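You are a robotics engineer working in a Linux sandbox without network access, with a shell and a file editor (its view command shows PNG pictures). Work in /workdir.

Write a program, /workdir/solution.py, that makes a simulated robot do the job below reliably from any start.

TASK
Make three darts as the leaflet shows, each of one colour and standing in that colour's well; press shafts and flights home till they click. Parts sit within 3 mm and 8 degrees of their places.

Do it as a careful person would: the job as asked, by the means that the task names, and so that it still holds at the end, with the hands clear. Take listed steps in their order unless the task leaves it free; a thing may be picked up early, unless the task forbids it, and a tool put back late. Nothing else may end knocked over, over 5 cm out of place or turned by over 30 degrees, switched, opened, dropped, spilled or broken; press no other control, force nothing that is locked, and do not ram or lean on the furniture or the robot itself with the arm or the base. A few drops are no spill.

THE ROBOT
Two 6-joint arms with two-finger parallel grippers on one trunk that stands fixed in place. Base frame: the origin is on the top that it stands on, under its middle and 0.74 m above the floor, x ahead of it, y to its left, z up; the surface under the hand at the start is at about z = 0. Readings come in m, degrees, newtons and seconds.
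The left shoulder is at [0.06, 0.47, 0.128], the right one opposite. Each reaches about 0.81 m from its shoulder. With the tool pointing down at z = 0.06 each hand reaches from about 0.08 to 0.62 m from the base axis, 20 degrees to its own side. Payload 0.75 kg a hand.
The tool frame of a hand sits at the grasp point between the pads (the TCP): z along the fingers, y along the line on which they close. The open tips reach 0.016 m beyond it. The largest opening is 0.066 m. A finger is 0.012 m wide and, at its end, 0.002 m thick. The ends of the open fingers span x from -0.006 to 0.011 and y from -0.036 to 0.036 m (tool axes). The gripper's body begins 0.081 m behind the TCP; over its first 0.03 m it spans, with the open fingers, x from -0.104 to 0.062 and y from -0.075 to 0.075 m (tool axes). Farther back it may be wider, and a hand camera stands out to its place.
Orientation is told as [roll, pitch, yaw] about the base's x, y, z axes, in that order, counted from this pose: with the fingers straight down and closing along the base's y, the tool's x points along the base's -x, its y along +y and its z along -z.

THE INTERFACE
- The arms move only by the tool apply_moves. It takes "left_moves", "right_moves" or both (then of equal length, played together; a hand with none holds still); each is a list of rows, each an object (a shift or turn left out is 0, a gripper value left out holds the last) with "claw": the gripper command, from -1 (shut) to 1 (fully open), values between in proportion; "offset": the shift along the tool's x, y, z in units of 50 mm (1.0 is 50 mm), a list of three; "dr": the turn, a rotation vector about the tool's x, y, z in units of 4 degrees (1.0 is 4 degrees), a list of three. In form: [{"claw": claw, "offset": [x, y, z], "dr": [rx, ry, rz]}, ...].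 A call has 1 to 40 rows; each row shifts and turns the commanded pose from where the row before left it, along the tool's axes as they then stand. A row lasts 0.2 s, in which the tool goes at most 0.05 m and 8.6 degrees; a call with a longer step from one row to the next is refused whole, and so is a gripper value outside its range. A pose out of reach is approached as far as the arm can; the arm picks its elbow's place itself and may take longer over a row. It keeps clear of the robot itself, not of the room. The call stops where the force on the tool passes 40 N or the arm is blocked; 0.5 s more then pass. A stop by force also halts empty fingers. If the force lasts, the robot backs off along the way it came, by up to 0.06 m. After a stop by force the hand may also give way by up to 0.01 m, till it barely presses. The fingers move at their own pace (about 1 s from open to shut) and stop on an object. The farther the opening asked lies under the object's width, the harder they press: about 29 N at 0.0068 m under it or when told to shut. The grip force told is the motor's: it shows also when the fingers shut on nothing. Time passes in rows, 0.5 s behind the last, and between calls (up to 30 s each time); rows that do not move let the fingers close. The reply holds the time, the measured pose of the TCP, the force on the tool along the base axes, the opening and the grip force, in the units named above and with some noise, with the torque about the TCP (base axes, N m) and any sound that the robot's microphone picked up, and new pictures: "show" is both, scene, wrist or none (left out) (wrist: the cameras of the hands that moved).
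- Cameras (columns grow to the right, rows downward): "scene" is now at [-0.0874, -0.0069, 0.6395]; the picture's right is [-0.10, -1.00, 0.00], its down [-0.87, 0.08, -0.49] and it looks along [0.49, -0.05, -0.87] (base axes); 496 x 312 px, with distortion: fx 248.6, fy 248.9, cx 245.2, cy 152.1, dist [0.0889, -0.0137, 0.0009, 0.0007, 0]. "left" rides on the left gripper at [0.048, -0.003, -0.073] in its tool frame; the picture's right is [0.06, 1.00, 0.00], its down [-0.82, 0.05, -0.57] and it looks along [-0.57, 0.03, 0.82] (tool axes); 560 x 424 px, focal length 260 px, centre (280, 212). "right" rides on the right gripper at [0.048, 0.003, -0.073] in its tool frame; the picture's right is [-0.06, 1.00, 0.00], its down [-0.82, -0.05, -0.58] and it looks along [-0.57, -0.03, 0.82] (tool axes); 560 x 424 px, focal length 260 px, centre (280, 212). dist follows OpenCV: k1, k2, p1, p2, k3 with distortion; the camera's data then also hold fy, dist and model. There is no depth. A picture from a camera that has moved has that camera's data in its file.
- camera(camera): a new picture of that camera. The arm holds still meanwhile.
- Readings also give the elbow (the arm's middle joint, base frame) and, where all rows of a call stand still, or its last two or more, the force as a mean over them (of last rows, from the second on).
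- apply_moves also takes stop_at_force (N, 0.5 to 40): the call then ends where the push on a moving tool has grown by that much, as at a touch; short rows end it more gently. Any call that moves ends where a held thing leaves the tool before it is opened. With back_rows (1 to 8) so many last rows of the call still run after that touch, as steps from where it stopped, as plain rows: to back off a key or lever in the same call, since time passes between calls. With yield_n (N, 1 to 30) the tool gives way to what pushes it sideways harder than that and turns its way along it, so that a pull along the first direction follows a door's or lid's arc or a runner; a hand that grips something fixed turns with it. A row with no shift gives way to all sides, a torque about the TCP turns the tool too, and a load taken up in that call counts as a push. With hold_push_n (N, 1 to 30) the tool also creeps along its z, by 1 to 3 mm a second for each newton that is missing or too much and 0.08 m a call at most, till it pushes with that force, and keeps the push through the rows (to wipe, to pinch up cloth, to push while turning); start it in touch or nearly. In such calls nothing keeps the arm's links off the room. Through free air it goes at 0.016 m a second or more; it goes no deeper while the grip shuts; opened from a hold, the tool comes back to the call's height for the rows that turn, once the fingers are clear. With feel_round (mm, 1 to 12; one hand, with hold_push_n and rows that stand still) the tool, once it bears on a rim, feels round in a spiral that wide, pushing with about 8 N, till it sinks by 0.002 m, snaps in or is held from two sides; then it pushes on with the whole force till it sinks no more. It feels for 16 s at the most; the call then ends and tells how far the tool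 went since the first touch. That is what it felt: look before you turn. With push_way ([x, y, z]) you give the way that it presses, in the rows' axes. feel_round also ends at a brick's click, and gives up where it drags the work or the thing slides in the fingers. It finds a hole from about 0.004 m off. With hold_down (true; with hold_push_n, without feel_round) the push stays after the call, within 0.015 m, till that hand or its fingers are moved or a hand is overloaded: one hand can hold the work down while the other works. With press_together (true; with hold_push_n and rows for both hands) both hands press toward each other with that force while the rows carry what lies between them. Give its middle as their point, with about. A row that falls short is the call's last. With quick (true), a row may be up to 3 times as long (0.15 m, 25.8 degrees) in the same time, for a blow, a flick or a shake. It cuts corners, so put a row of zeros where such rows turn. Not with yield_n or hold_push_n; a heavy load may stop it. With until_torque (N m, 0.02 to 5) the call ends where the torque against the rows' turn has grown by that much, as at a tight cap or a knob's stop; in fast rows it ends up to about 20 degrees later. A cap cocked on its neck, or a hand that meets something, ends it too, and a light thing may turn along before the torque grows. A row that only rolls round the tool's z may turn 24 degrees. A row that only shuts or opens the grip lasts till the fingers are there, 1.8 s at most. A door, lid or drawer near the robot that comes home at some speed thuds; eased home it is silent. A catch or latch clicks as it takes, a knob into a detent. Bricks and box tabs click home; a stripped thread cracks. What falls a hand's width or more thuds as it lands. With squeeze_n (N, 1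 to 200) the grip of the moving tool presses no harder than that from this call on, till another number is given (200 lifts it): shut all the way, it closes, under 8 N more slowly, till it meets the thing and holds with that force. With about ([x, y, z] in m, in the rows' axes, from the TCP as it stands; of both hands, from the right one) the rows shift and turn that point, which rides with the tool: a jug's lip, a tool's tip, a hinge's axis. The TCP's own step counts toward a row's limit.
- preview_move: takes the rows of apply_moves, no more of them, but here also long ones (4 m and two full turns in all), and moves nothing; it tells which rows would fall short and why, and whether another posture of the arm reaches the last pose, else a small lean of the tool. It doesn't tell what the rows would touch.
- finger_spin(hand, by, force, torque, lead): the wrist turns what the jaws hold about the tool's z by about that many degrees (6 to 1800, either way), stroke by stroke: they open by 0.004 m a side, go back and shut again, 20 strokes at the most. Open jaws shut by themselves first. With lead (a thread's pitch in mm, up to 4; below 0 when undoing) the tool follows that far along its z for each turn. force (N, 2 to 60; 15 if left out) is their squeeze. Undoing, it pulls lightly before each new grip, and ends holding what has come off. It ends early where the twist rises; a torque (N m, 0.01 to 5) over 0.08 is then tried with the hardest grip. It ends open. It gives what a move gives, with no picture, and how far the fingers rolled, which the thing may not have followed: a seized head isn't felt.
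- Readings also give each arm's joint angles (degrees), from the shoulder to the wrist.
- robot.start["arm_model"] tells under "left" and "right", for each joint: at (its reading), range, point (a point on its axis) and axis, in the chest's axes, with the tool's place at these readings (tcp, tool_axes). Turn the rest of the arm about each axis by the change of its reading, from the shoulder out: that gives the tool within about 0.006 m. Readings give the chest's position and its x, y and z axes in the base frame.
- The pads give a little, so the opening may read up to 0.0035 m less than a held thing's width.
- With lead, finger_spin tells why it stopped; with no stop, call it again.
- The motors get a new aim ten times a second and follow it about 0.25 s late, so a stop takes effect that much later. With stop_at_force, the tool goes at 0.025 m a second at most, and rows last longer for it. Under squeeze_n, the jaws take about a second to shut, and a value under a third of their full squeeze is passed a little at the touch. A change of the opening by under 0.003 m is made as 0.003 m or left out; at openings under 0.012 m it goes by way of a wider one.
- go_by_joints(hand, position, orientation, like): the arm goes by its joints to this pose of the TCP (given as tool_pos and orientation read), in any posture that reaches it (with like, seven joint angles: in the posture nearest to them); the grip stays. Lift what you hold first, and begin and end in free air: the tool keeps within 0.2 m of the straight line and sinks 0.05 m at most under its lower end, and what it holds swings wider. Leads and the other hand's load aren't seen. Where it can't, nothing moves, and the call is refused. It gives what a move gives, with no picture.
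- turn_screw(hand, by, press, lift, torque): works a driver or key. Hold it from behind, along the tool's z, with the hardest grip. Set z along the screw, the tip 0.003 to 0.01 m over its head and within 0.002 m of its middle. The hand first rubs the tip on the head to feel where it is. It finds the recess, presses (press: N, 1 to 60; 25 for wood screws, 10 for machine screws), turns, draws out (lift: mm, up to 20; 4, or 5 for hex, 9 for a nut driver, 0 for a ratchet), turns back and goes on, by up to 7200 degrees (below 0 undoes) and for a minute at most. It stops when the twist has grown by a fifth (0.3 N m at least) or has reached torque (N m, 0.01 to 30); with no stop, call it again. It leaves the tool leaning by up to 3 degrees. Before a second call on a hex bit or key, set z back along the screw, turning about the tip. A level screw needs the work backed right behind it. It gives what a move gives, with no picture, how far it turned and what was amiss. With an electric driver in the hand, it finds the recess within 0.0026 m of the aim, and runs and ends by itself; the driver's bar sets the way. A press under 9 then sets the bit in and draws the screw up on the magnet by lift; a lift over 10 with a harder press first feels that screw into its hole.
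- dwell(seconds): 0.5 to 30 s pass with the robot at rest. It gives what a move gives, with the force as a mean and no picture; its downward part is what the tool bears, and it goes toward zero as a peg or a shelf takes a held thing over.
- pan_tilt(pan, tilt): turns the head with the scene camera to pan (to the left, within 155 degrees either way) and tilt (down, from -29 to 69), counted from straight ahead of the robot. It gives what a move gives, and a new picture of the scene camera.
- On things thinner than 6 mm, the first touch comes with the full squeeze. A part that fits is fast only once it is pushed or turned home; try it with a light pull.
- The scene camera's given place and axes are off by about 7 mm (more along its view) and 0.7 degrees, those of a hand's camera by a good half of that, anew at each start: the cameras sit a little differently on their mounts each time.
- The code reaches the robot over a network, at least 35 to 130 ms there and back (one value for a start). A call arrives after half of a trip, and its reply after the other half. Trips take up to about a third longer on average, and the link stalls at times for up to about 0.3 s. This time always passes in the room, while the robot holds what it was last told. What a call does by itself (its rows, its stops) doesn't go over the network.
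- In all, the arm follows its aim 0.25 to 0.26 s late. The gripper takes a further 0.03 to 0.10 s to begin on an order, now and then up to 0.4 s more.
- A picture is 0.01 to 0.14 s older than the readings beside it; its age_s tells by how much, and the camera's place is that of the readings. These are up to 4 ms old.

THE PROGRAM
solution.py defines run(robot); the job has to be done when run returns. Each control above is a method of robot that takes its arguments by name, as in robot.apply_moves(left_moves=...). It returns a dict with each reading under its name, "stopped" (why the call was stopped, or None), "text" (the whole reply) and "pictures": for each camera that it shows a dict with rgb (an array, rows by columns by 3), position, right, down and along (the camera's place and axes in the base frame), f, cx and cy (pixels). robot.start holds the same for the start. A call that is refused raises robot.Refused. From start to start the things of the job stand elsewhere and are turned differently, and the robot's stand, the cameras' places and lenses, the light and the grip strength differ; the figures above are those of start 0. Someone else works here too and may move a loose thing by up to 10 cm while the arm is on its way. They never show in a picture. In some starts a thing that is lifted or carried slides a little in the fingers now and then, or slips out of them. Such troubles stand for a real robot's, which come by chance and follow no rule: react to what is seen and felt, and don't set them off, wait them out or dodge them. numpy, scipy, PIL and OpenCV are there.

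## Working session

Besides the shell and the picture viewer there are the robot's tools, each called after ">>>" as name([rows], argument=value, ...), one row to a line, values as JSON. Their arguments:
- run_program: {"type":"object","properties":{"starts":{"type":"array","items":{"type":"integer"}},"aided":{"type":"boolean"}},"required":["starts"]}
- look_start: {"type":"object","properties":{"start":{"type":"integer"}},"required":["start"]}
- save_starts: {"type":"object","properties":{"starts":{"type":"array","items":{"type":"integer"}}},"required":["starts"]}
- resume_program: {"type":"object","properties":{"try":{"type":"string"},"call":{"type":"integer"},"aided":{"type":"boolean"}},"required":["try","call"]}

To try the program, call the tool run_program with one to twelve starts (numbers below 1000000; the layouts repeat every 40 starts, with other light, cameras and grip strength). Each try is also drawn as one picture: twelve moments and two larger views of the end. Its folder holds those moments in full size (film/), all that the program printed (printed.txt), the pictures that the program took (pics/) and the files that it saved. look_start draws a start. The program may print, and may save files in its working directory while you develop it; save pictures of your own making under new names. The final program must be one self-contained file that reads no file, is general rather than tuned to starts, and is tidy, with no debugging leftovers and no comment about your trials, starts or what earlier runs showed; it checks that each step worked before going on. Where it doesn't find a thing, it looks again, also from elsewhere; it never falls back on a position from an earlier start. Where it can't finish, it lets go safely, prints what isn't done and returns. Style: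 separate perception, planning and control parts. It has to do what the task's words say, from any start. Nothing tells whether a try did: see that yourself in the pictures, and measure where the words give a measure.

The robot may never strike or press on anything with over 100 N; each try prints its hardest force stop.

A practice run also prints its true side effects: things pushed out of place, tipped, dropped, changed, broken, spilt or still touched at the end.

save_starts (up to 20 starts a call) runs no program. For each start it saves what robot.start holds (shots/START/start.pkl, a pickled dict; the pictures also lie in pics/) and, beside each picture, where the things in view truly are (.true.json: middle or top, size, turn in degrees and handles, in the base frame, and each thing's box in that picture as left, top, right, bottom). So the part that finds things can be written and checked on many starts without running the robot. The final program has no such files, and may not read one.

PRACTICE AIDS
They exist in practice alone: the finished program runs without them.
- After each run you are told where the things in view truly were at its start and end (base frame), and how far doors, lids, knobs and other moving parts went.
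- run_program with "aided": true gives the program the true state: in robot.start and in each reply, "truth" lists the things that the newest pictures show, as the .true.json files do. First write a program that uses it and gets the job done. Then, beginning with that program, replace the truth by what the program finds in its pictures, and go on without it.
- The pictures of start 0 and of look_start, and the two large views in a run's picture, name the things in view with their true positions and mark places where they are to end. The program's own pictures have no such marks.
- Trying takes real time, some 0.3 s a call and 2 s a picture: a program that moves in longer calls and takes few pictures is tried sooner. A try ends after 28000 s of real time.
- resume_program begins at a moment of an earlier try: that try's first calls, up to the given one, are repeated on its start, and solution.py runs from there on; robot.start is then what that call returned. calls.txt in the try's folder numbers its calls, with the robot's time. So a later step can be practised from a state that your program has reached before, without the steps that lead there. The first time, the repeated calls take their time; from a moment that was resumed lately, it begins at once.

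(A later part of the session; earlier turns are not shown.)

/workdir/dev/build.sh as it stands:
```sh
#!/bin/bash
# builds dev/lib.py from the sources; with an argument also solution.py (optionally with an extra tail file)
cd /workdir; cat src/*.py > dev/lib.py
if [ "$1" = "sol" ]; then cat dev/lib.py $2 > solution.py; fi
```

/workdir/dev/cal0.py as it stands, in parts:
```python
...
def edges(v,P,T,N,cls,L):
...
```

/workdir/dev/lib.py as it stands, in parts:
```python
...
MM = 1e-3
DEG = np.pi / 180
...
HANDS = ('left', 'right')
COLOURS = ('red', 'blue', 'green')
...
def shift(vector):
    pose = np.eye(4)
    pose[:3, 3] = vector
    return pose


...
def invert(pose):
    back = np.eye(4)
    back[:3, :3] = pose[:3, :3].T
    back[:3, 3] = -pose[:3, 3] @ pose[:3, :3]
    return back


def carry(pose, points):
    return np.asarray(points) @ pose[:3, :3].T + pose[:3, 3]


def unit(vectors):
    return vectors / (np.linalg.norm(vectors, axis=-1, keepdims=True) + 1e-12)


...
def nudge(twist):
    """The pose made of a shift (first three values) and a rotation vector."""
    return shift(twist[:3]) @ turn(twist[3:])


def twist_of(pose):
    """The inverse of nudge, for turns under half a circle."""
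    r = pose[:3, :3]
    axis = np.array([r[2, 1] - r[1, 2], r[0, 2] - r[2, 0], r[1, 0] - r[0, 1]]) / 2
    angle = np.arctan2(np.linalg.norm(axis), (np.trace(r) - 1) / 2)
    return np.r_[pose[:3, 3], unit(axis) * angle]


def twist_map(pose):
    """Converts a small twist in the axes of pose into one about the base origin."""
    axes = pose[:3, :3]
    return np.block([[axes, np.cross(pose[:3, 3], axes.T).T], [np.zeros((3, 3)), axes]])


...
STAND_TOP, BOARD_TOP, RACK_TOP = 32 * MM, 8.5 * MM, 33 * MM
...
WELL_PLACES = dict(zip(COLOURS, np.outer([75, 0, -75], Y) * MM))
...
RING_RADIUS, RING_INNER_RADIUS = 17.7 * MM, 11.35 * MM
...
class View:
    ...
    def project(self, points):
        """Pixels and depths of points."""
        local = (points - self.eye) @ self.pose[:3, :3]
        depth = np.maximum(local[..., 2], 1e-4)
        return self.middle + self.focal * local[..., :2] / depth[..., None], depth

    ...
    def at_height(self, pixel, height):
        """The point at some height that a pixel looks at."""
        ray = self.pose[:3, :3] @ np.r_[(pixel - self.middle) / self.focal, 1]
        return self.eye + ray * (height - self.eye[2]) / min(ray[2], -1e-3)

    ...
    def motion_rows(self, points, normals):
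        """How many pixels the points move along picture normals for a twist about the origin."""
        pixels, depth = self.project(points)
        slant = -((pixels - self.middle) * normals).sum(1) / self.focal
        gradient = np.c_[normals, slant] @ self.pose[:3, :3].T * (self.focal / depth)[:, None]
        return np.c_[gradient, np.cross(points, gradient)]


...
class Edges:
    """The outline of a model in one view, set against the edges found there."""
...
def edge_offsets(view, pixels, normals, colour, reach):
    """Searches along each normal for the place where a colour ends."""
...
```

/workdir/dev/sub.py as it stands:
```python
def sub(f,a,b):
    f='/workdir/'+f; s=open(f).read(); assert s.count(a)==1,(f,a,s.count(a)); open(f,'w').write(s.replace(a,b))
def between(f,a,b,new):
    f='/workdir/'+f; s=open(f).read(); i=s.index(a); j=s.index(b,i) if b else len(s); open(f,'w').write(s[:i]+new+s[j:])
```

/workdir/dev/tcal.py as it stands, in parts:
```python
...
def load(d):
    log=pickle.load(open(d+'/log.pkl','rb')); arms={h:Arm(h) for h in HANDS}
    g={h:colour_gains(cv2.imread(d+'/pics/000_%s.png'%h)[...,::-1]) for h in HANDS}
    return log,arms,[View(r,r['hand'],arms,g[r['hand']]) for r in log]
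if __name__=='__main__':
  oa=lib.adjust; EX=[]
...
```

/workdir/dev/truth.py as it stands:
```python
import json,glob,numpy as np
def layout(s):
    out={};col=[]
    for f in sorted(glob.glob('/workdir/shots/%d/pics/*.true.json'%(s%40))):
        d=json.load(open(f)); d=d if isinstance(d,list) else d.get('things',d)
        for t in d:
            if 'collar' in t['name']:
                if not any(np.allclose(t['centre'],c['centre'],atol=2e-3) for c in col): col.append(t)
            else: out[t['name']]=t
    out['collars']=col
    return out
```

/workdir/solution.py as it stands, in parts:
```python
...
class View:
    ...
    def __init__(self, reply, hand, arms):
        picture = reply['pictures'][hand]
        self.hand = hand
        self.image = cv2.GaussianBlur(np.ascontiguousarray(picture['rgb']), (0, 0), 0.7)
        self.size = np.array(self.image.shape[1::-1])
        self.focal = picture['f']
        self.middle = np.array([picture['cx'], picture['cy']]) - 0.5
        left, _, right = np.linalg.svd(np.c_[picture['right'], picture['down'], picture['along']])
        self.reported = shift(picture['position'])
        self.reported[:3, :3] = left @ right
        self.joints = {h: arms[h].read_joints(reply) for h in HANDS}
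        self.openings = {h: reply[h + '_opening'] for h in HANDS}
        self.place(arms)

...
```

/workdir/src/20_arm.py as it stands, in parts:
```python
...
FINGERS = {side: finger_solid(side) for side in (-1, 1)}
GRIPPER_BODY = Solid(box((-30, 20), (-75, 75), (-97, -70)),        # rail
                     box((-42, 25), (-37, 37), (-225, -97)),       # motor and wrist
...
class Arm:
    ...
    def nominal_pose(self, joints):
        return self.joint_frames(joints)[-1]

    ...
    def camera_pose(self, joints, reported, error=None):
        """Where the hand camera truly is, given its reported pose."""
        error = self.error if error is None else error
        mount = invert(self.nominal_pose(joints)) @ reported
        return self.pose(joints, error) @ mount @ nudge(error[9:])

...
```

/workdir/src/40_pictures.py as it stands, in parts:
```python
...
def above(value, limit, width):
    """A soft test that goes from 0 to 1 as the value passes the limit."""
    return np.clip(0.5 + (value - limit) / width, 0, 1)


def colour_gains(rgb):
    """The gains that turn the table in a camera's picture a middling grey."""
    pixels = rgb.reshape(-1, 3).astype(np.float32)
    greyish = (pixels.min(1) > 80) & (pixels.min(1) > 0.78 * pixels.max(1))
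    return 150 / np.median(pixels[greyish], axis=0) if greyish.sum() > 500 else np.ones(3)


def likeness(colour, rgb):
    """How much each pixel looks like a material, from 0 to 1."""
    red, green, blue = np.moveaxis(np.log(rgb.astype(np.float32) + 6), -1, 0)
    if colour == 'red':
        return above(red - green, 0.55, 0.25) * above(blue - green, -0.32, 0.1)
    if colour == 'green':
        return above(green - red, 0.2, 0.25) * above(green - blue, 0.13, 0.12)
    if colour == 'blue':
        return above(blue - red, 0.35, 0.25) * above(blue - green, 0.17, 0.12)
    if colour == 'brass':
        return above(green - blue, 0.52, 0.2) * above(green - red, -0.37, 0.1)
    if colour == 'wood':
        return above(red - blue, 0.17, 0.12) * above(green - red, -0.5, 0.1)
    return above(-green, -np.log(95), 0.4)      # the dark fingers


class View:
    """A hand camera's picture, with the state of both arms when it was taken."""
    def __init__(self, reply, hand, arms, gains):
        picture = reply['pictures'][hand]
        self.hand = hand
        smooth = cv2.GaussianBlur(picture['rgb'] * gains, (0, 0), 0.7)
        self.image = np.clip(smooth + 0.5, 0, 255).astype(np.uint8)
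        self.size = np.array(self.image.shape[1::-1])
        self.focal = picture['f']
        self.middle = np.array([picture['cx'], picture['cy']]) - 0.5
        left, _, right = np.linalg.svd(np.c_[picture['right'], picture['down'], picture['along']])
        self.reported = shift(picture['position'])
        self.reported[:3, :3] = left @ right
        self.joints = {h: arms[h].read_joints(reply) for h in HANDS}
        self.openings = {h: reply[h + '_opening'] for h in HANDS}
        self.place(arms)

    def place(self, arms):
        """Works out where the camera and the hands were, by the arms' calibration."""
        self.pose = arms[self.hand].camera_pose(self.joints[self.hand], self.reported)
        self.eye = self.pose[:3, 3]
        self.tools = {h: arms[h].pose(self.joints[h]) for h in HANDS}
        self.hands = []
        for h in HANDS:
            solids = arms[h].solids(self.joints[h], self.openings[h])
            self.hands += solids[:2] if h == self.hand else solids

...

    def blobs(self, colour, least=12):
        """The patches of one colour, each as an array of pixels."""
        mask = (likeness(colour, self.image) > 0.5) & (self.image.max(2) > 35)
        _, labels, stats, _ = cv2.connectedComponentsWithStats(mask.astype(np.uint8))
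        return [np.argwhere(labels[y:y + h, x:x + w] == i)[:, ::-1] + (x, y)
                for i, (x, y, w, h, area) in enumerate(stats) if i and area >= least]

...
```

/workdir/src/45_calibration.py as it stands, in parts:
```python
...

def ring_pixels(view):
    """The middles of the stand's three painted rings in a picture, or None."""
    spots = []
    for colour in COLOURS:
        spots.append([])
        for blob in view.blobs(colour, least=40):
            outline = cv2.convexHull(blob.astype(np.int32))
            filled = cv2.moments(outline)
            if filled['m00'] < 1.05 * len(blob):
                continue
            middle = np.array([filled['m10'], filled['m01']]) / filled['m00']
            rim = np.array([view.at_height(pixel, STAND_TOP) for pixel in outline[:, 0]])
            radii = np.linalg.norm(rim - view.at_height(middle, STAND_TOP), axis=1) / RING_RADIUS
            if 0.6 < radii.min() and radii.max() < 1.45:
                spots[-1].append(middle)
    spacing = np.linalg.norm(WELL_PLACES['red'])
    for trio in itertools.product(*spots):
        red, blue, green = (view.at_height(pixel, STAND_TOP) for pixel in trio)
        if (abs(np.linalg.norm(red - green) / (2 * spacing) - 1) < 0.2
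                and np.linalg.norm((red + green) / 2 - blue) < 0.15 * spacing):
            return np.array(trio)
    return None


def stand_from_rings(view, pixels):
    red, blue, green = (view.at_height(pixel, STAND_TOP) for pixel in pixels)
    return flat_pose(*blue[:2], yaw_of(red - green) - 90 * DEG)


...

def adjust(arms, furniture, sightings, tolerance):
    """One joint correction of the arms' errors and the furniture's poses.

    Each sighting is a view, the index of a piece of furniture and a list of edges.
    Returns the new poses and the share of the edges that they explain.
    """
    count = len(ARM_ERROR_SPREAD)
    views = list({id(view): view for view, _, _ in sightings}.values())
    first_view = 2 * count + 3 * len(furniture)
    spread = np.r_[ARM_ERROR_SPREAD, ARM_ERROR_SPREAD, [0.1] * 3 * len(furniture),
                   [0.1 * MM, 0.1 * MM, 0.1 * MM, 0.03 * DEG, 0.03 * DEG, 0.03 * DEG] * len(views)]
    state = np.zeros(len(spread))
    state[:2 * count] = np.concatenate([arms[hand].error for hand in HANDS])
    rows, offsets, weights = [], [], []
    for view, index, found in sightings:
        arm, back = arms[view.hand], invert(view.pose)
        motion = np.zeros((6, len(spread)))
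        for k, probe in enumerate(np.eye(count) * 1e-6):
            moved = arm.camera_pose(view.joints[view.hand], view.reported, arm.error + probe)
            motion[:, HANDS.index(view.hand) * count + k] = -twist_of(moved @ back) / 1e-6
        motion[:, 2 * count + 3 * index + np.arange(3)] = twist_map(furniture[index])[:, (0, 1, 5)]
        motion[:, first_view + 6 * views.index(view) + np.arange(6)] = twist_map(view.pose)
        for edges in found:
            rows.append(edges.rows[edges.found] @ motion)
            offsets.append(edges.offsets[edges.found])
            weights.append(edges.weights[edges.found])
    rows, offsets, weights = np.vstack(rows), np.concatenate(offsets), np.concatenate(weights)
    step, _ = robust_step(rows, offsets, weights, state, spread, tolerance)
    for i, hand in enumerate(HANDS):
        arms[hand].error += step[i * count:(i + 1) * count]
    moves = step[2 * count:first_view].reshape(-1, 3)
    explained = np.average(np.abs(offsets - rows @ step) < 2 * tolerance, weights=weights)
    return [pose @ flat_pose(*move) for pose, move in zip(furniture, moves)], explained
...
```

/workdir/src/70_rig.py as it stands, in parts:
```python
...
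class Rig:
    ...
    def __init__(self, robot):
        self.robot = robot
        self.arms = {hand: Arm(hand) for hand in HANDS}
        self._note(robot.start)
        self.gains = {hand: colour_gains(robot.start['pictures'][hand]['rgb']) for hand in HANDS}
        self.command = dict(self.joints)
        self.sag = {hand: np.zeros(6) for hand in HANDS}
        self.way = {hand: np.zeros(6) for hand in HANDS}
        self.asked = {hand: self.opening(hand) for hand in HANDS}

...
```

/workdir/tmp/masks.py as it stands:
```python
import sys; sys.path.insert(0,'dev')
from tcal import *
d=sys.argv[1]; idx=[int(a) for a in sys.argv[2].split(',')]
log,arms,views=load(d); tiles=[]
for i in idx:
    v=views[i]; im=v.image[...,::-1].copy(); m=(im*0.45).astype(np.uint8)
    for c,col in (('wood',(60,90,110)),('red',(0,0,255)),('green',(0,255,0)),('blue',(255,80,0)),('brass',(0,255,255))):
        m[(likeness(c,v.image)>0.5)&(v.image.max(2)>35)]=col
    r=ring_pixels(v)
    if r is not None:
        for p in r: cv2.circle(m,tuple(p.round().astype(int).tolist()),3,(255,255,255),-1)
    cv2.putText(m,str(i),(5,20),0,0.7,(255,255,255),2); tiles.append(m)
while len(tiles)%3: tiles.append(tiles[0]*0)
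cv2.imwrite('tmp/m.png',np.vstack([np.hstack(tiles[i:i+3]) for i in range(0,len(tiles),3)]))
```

View /workdir/tmp/m.png

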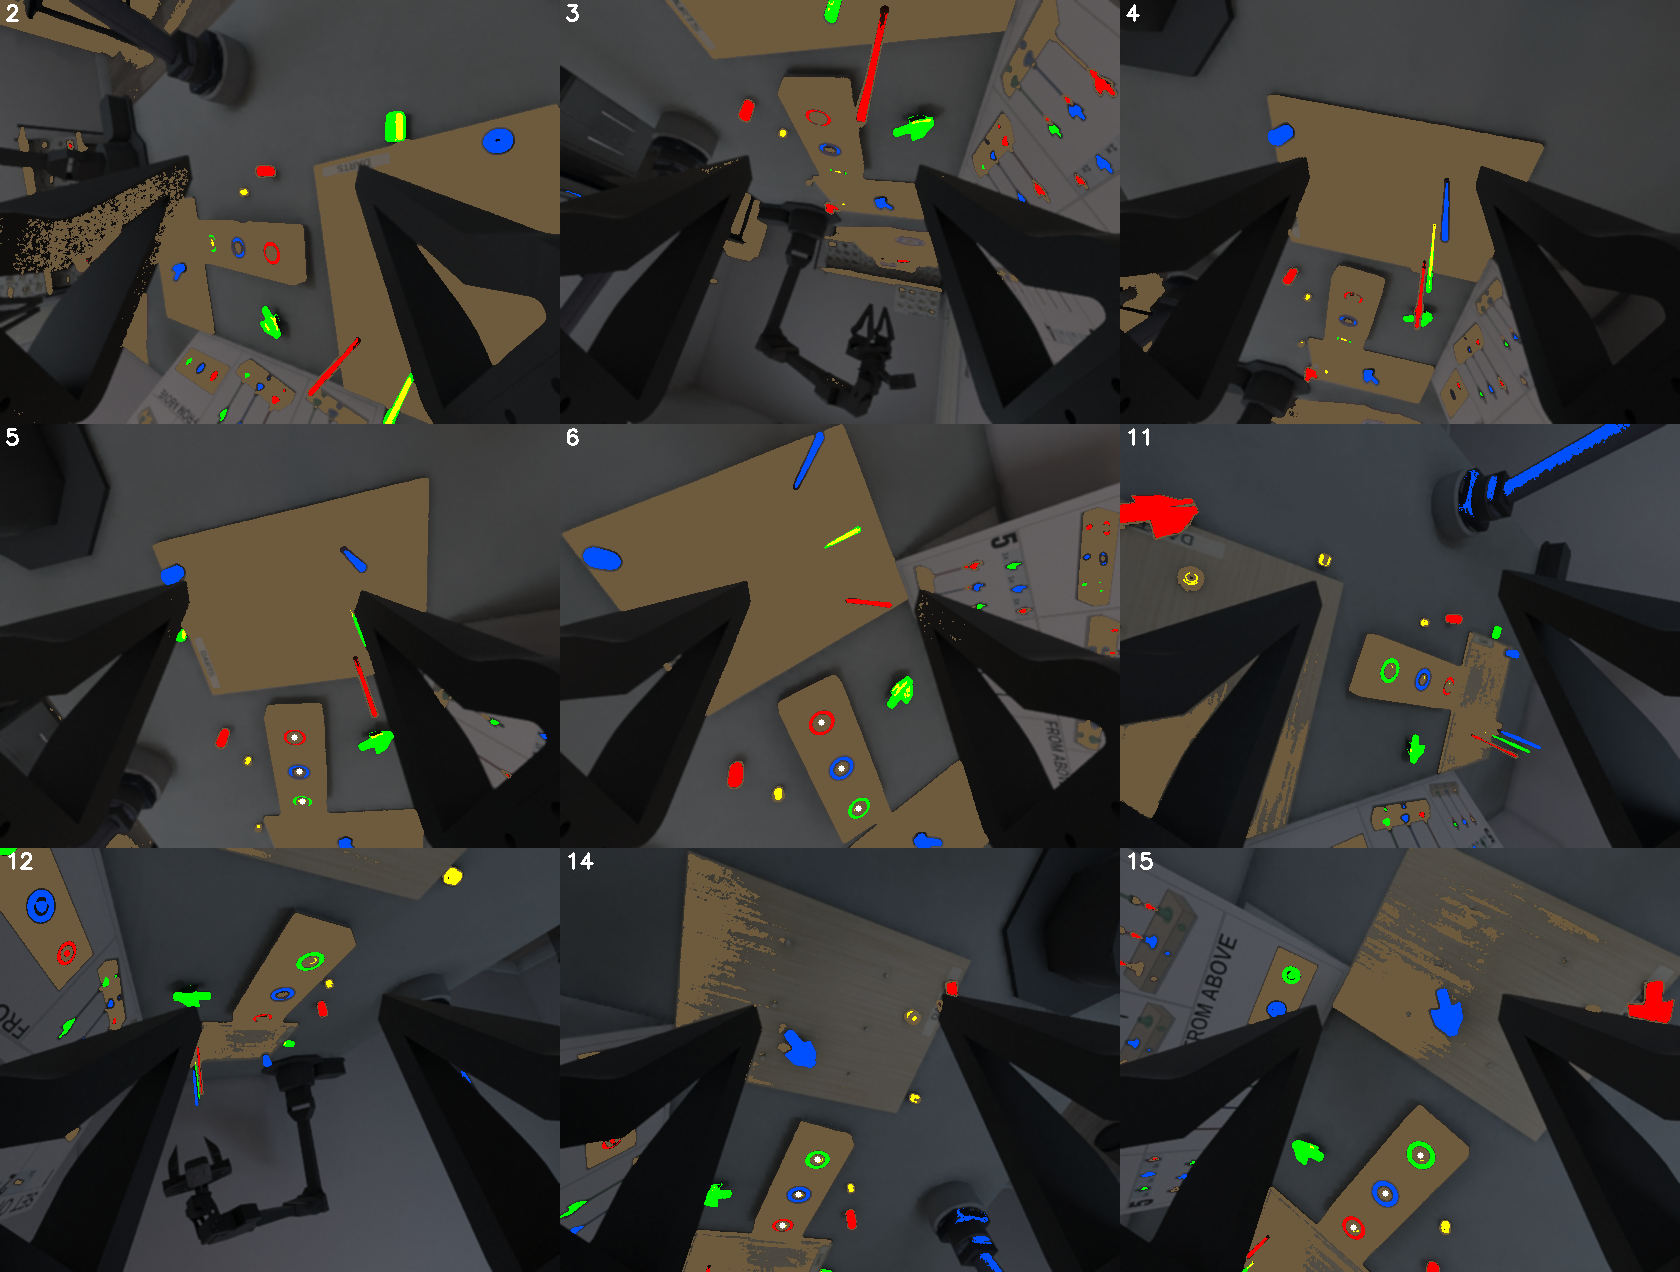

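```bash
cd /workdir && cat > tmp/e.py <<'E'
from sub import *
between('src/40_pictures.py','def colour_gains','def likeness','''def colour_gains(images):
    """The gains that turn the table in a camera's pictures a middling grey."""
    pixels = np.array(images)[:, ::3, ::3].reshape(-1, 3).astype(np.float32)
    red, green, blue = np.log(pixels + 6).T
    greyish = (pixels.max(1) > 90) & (np.abs(red - green + 0.09) < 0.12) & (np.abs(blue - green) < 0.15)
    return 150 / np.median(pixels[greyish], axis=0) if greyish.any() else np.ones(3)


''')
sub('src/40_pictures.py','''        return above(green - blue, 0.52, 0.2) * above(green - red, -0.37, 0.1)''','''        return above(green - blue, 0.52, 0.2) * above(0.2, np.abs(red - green - 0.17), 0.1)''')
sub('src/40_pictures.py','''        smooth = cv2.GaussianBlur(picture['rgb'] * gains, (0, 0), 0.7)
        self.image = np.clip(smooth + 0.5, 0, 255).astype(np.uint8)
''','''        self.image = cv2.GaussianBlur(np.ascontiguousarray(picture['rgb']), (0, 0), 0.7)
        self.balance(gains)
''')
sub('src/40_pictures.py','''    def place(self, arms):''','''    def balance(self, gains):
        self.image = np.clip(self.image * gains + 0.5, 0, 255).astype(np.uint8)

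    def place(self, arms):''')
sub('src/40_pictures.py','''    def blobs(self, colour, least=12):
        """The patches of one colour, each as an array of pixels."""
        mask = (likeness(colour, self.image) > 0.5) & (self.image.max(2) > 35)
''','''    def mask(self, colour, level=0.5):
        return (likeness(colour, self.image) > level) & (self.image.max(2) > 30)

    def blobs(self, colour, least=12, level=0.5):
        """The patches of one colour, each as an array of pixels."""
        mask = self.mask(colour, level)
''')
sub('src/45_calibration.py','''        for blob in view.blobs(colour, least=40):
            outline = cv2.convexHull(blob.astype(np.int32))
            filled = cv2.moments(outline)
            if filled['m00'] < 1.05 * len(blob):
                continue
''','''        for blob in view.blobs(colour, least=30, level=0.1):
            outline = cv2.convexHull(blob.astype(np.int32))
            filled = cv2.moments(outline)
            if filled['m00'] < 0.9 * len(blob):
                continue
''')
sub('src/70_rig.py',"{hand: colour_gains(robot.start['pictures'][hand]['rgb']) for hand in HANDS}","{hand: np.ones(3) for hand in HANDS}")
between('dev/tcal.py',"    g={h:","if __name__","""    views=[View(r,r['hand'],arms,1) for r in log]
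    g={h:colour_gains([v.image for v in views if v.hand==h]) for h in HANDS}
    for v in views: v.balance(g[v.hand])
    return log,arms,views
""")
E
PYTHONPATH=dev python tmp/e.py && dev/build.sh && python tmp/masks.py runs/015_start3 2,3,4,5,6,11,12,14,15 && python dev/tcal.py runs/015_start* | grep start
```

```text
5_start0 lllrrrr 3.0s [100 100 100  99  99  86  96  97  95  92  90] [-0.2 -3.4 -0.7] [ 3.1 -2.8 -1. ] [-2.6 -3.9 -1. ]
_start10 llllrrrrr 3.0s [100 100 100  99  99  86  98  99  96  93  90] [-3.4  1.5 -0. ] [-5.   2.   0.2] [-2.7  0.8  0.3]
_start11 lllrrrr 3.0s [100 100 100  99  99  86  95  97  95  92  90] [ 0.7  1.4 -0.2] [-1.1  1.2  0.5] [1.1 0.6 0.5]
5_start2 lllr 2.8s [100 100 100 100  99  87  96  98  97  94  91] [-4.9 -1.5 -0.1] [-5.8 -0.1  0.4] [-6.  -1.5  0.3]
5_start3 lllrrrr 2.9s [100 100 100  99  98  88  97  99  96  94  91] [ 1.  -2.3 -0.5] [ 2.  -2.1 -0.4] [-0.5 -2.2 -0.4]
5_start5 llllrrrrr 3.1s [100 100 100  98  99  86  96  98  96  92  90] [ 0.8  2.9 -0.3] [-0.   3.4  0. ] [0.6 2.1 0.1]
5_start6 lllrrrrr 3.0s [100 100 100  99  99  87  97  99  96  93  90] [-1.6  1.1  0.9] [-4.3  1.9  0.4] [1.2 0.9 0.5]
5_start7 llllrrr 3.0s [100 100 100 100  98  89  97  98  96  94  92] [ 1.1 -1.9 -0.5] [ 1.  -1.9  0. ] [ 0.5 -1.7  0.1]
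5_start8 lrr 2.9s [100 100 100 100  99  90  96  99  96  94  91] [2.5 1.9 0.2] [1.2 2.1 0.2] [3.2 1.3 0.2]
5_start9 llr 2.9s [100 100 100 100  97  89  98  99  97  94  92] [-1.1 -2.6 -0.4] [-0.2 -1.7 -0.2] [-2.3 -3.9 -0.3]
```

View /workdir/tmp/m.png

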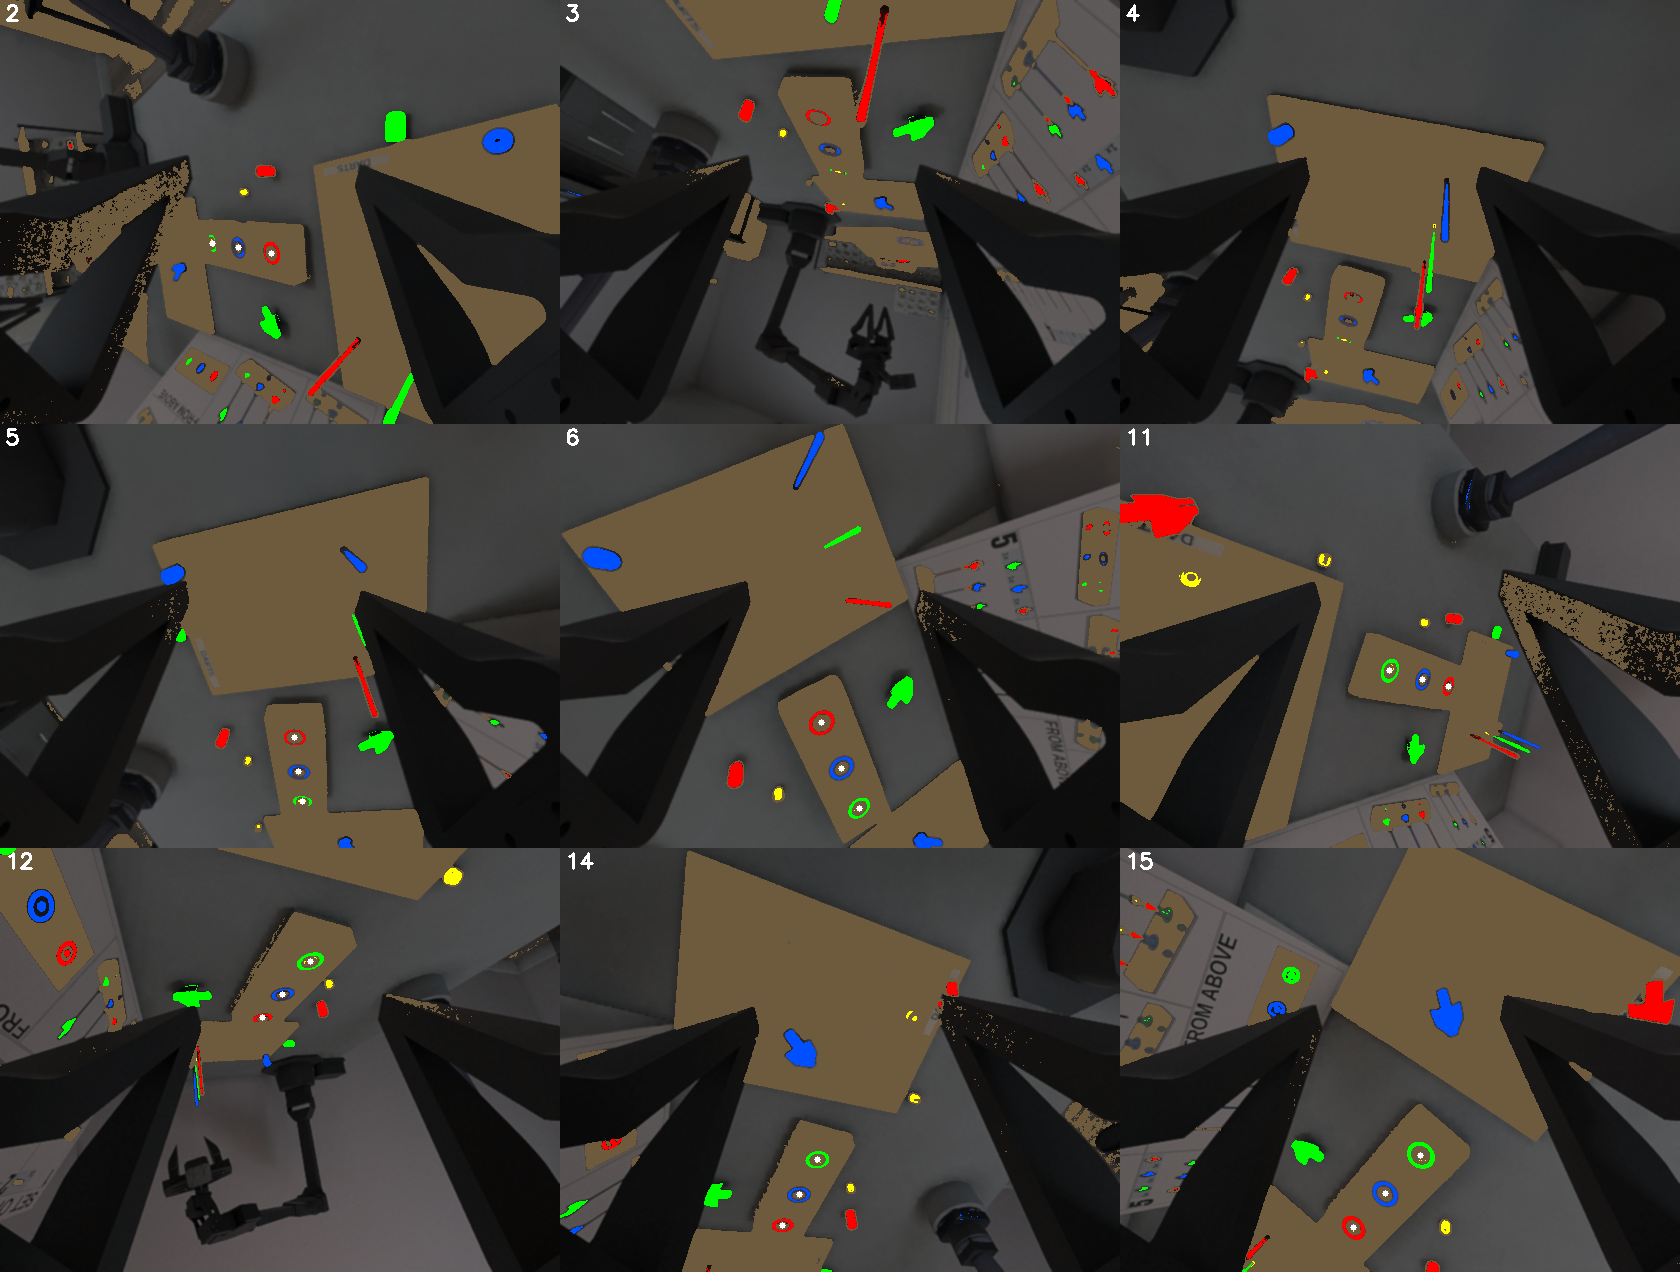

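```bash
cd /workdir && python tmp/masks.py runs/015_start8 2,3,4,5,6,15 && cp tmp/m.png tmp/m1.png && python tmp/masks.py runs/015_start2 11,12,13,14,15,10 && python -c "
import cv2,numpy as np
cv2.imwrite('tmp/m.png',cv2.resize(np.vstack([cv2.imread('tmp/m1.png'),cv2.imread('tmp/m.png')]),None,fx=0.8,fy=0.8,interpolation=cv2.INTER_AREA))"
```

```text
(no output)
```

View /workdir/tmp/m.png

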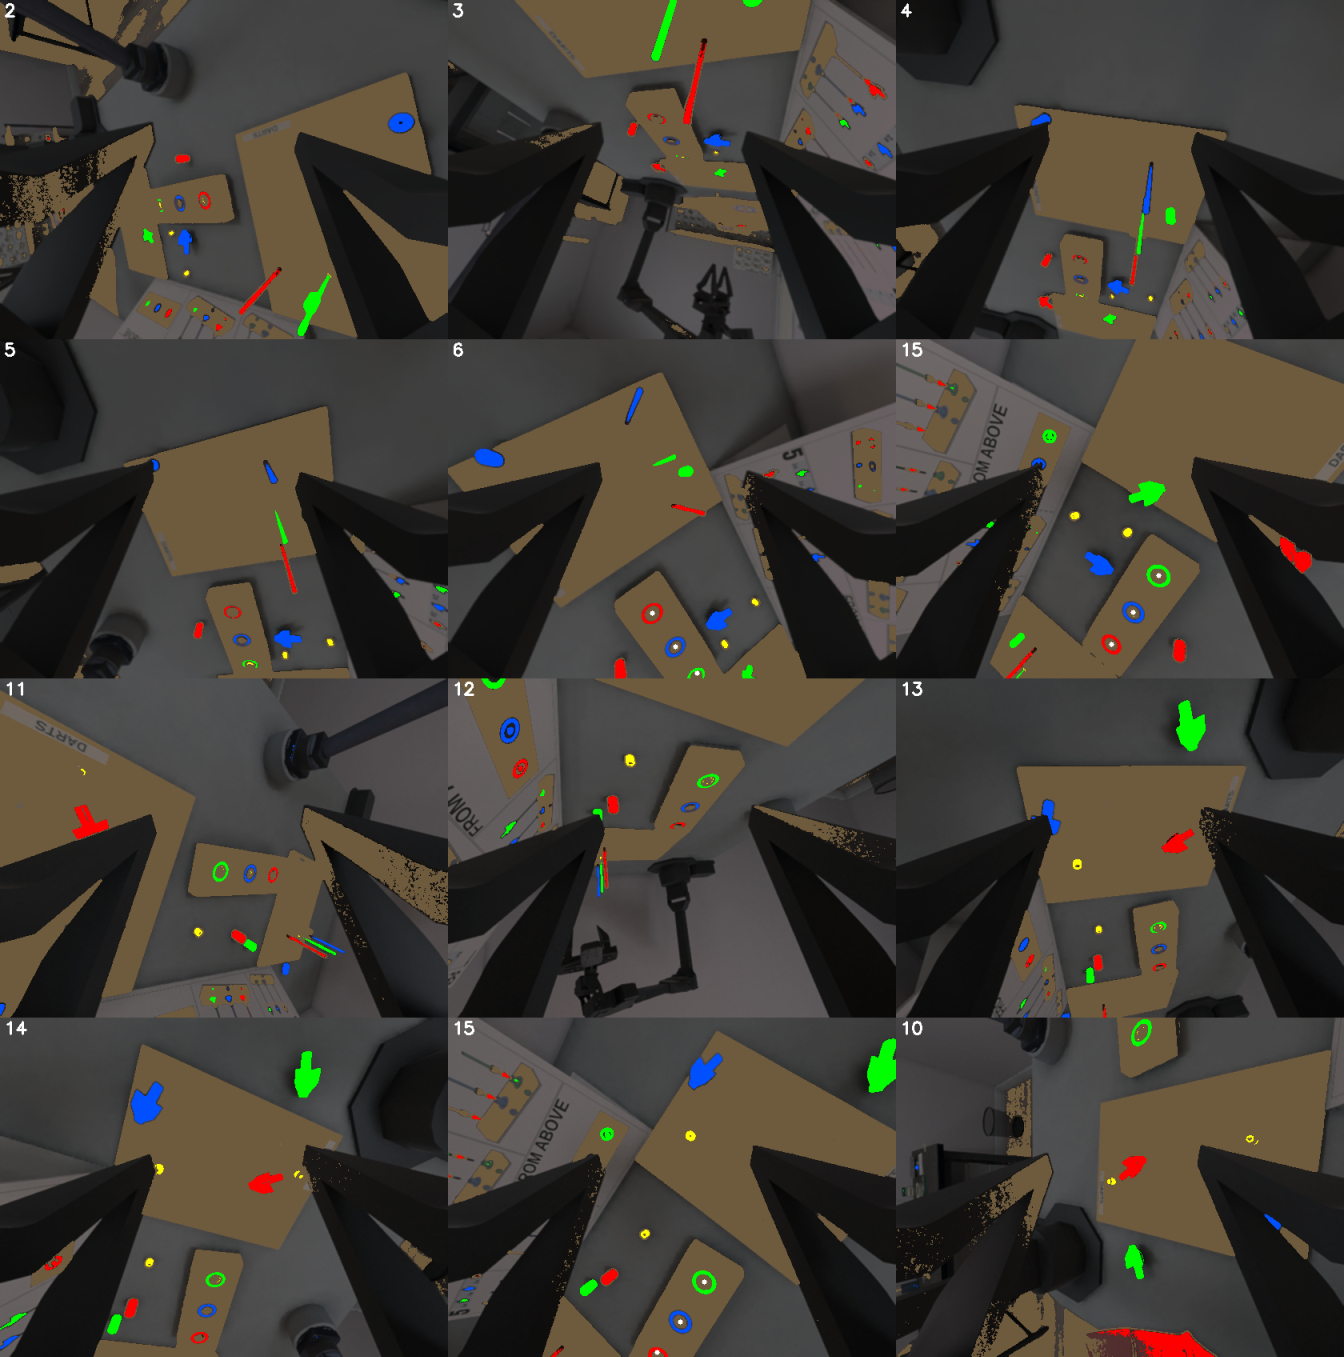

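```bash
cd /workdir && cat > tmp/e.py <<'E'
from sub import *
between('src/45_calibration.py','def ring_pixels','def stand_from_rings','''def ring_pixels(view):
    """The middles of the stand's three painted rings in a picture, or None."""
    spots = [[], [], []]
    for colour, found in zip(COLOURS, spots):
        for blob in view.blobs(colour, least=30, level=0.1):
            outline = cv2.convexHull(blob.astype(np.int32))
            filled = cv2.moments(outline)
            if filled['m00'] > 0.9 * len(blob):
                pixel = np.array([filled['m10'], filled['m01']]) / filled['m00']
                middle = view.at_height(pixel, STAND_TOP)
                radii = [np.linalg.norm(view.at_height(rim, STAND_TOP) - middle) for rim in outline[:, 0]]
                if min(radii) > 0.45 * max(radii):
                    found.append((pixel, middle, np.mean(radii) / RING_RADIUS))
    spacing = np.linalg.norm(WELL_PLACES['red'])
    for trio in itertools.product(*spots):
        pixels, (red, blue, green), sizes = map(np.array, zip(*trio))
        scale = np.linalg.norm(red - green) / (2 * spacing)
        if (0.6 < scale < 1.6 and np.abs(sizes / scale - 1).max() < 0.3
                and np.linalg.norm((red + green) / 2 - blue) < 0.15 * spacing * scale):
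            return pixels
    return None


''')
sub('src/45_calibration.py','''def adjust(arms''','''def finger_edges(view, reach):
    """Edges of the camera's own two fingertips."""
    found = []
    for side in FINGERS:
        finger = view.tools[view.hand] @ shift(Y * side * view.openings[view.hand] / 2)
        corners = carry(finger, FINGERTIP_RIM * (1, side, 1))
        points = np.linspace(corners[:-1], corners[1:], 10)[2:-2].reshape(-1, 3)
        along = np.tile(unit(np.diff(view.project(corners)[0], axis=0)), (6, 1))
        normals = side * along[:, ::-1] * (-1, 1)
        offsets, seen = edge_offsets(view, view.project(points)[0], normals, 'dark', reach)
        found.append(Edges(normals, view.motion_rows(points, normals), np.full(18, 0.3), offsets, seen))
    return found


def adjust(arms''')
sub('src/45_calibration.py','''    Each sighting is a view, the index of a piece of furniture and a list of edges.
''','''    Each sighting is a view, the index of a piece of furniture (None for the
    camera's own fingers) and a list of edges.
''')
sub('src/45_calibration.py','''        for k, probe in enumerate(np.eye(count) * 1e-6):
            moved = arm.camera_pose(view.joints[view.hand], view.reported, arm.error + probe)
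            motion[:, HANDS.index(view.hand) * count + k] = -twist_of(moved @ back) / 1e-6
        motion[:, 2 * count + 3 * index + np.arange(3)] = twist_map(furniture[index])[:, (0, 1, 5)]
        motion[:, first_view + 6 * views.index(view) + np.arange(6)] = twist_map(view.pose)
''','''        for k, probe in enumerate(np.eye(count) * 1e-6):
            if index is not None or k >= count - 6:
                moved = arm.camera_pose(view.joints[view.hand], view.reported, arm.error + probe)
                motion[:, HANDS.index(view.hand) * count + k] = -twist_of(moved @ back) / 1e-6
        if index is not None:
            motion[:, 2 * count + 3 * index + np.arange(3)] = twist_map(furniture[index])[:, (0, 1, 5)]
            motion[:, first_view + 6 * views.index(view) + np.arange(6)] = twist_map(view.pose)
''')
sub('src/20_arm.py','''GRIPPER_BODY =''','''# The outline of a fingertip as the hand's camera sees it.
FINGERTIP_RIM = np.array([(-7.5, 10, 0), (-5, 0, 16.3), (7, 0, 16.3), (8.5, 0, 0)]) * MM
GRIPPER_BODY =''')
E
PYTHONPATH=dev python tmp/e.py && dev/build.sh && python dev/tcal.py runs/015_start* | grep start; cat > tmp/tips3.py <<'E'
import sys; sys.path.insert(0,'dev')
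from tcal import *
from scipy.optimize import least_squares
np.set_printoptions(precision=2)
obs=[]
for s in (0,2,3,5,6,7,8,9,10,11):
    d='runs/015_start%d'%s
    log,arms,views=load(d); err,stand,boards=pickle.load(open(d+'/cal.pkl','rb'))
    for h in HANDS: arms[h].error=err[h]
    for v in views: v.place(arms)
    for h in HANDS:
        vs=[v for v in views if v.hand==h]; E=[finger_edges(v,12) for v in vs]; v=vs[0]; o=[]
        for k,side in enumerate(FINGERS):
            off=np.nanmedian([np.where(e[k].found,e[k].offsets,np.nan) for e in E],0)
            finger=v.tools[h]@shift(Y*side*v.openings[h]/2); c=carry(finger,FINGERTIP_RIM*(1,side,1))
            p=np.linspace(c[:-1],c[1:],10)[2:-2].reshape(-1,3)
            o.append((side,v.project(p)[0]+E[0][k].normals*off[:,None]))
        obs.append((invert(v.tools[h])@v.pose,invert(arms[h].nominal_pose(v.joints[h]))@v.reported,v.focal,v.middle,o))
def rim(x): return np.array([(x[0],10,0),(x[1],0,16.3+x[4]),(x[2],0,16.3+x[4]),(x[3],0,0)])*MM
def res(x):
    r=[]
    for i,(cam,rep,f,m,o) in enumerate(obs):
        t=x[5+6*i:11+6*i]; C=cam@nudge(t*np.r_[[MM]*3,[DEG]*3])
        for side,px in o:
            l=carry(invert(C),rim(x)*(1,side,1)+Y*side*0.033); c=m+f*l[:,:2]/l[:,2:]
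            al=unit(np.diff(c,axis=0)); n=al[:,::-1]*(-1,1); k=np.arange(18)%3
            r+=list(np.nan_to_num(((px-c[k])*n[k]).sum(1))/0.3)
        r+=list(t[:3]/2)+list(t[3:]/0.2)
    return np.array(r)
x=least_squares(res,np.r_[-7.5,-5,7,8.5,0,np.zeros(120)],loss='soft_l1').x
print(x[:5]); T=x[5:].reshape(-1,6); print(T.mean(0),T.std(0)); R=res(x).reshape(20,-1)[:,:36]*0.3; print(R.std(),R.mean(0))
M=np.array([twist_of(invert(o[1])@o[0]@nudge(t*np.r_[[MM]*3,[DEG]*3]))/np.r_[[MM]*3,[DEG]*3] for o,t in zip(obs,T)]); print(M.mean(0),M.std(0))
E
python tmp/tips3.py 2>&1 | grep -v -i warn
```

```text
5_start0 lllrrrr 3.0s [86 86 86 99 99 87 96 97 95 92 90] [-0.2 -3.4 -0.7] [ 3.1 -2.8 -1. ] [-2.6 -3.9 -1. ]
_start10 lllllrrrrr 3.1s [100 100 100  99  98  86  98  99  96  93  90] [-3.4  1.5 -0. ] [-5.   2.   0.2] [-2.7  0.8  0.3]
_start11 lllrrrrr 3.0s [100 100 100  99  99  86  95  97  95  92  90] [ 0.7  1.4 -0.2] [-1.1  1.2  0.5] [1.1 0.6 0.5]
5_start2 lllrrrrr 3.0s [100 100 100  99  98  85  97  98  97  93  91] [-4.9 -1.5 -0.1] [-5.8 -0.1  0.4] [-6.  -1.5  0.3]
5_start3 lllrrrr 3.0s [100 100 100  99  98  88  97  99  96  94  91] [ 1.  -2.3 -0.5] [ 2.  -2.1 -0.4] [-0.5 -2.2 -0.4]
5_start5 llllrrrrr 3.0s [100 100 100  98  99  86  96  98  96  92  90] [ 0.8  2.9 -0.3] [-0.   3.4  0. ] [0.6 2.1 0.1]
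5_start6 lllrrrrr 3.0s [100 100 100  99  99  87  97  99  96  93  90] [-1.6  1.1  0.9] [-4.3  1.9  0.4] [1.2 0.9 0.5]
5_start7 llllrrr 2.8s [100 100 100 100  98  89  97  98  96  94  92] [ 1.1 -1.9 -0.5] [ 1.  -1.9  0. ] [ 0.5 -1.7  0.1]
5_start8 lllrrrrr 2.8s [100 100 100  99  98  88  97  99  96  93  92] [2.5 1.9 0.2] [1.2 2.1 0.2] [3.2 1.3 0.2]
5_start9 llllrrrrr 2.9s [100 100 100  99  99  86  98  99  97  94  92] [-1.1 -2.6 -0.4] [-0.2 -1.7 -0.2] [-2.3 -3.9 -0.3]
  off=np.nanmedian([np.where(e[k].found,e[k].offsets,np.nan) for e in E],0)
[-16.85 -10.2   15.67 -17.77   8.02]
[ 0.03 -0.07  0.05  0.   -0.    0.04] [0.32 1.49 0.93 0.02 0.05 0.11]
1.06669675328313 [ 0.    0.33  0.1   0.    0.66 -0.26  0.   -0.66 -0.23  0.21 -0.44 -0.16 -0.18 -0.29  0.14  0.16  0.44  0.31  0.    0.53  0.45  0.    0.02  0.51  0.    0.1   0.02 -0.08 -0.47 -0.07  0.01 -0.28 -0.32  0.05 -0.1  -0.49]
[ 0.31 -0.43  1.66  0.07 -0.09 -0.05] [1.75 2.29 4.44 0.27 0.2  0.18]
```

```bash
cd /workdir && sed -i 's/^FINGERTIP_RIM = .*/FINGERTIP_RIM = np.array([(9, 10, 0), (7, 0, 16.3), (-5, 0, 16.3), (-7, 0, 0)]) * MM/' src/20_arm.py && dev/build.sh && sed -i 's/np.r_\[-7.5,-5,7,8.5,0,/np.r_[9,7,-5,-7,0,/' tmp/tips3.py && python tmp/tips3.py 2>&1 | grep -v -i -e warn -e nanmed
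```

```text
[11.36  8.9  -1.6  -4.51  0.2 ]
[-0.08 -0.28  0.36  0.02  0.07  0.02] [0.8  0.66 0.45 0.05 0.38 0.23]
0.42862554771143613 [ 0.12 -0.03 -0.11  0.07 -0.12 -0.07 -0.03 -0.09 -0.1  -0.06 -0.1  -0.07  0.03  0.03 -0.03 -0.12  0.86 -0.03 -0.02  0.04  0.03  0.13  0.02  0.01  0.05  0.1   0.06  0.08  0.1   0.05 -0.01 -0.06  0.03 -0.01 -0.98 -0.  ]
[ 0.2  -0.64  1.97  0.08 -0.02 -0.07] [1.39 1.81 3.73 0.28 0.49 0.24]
```

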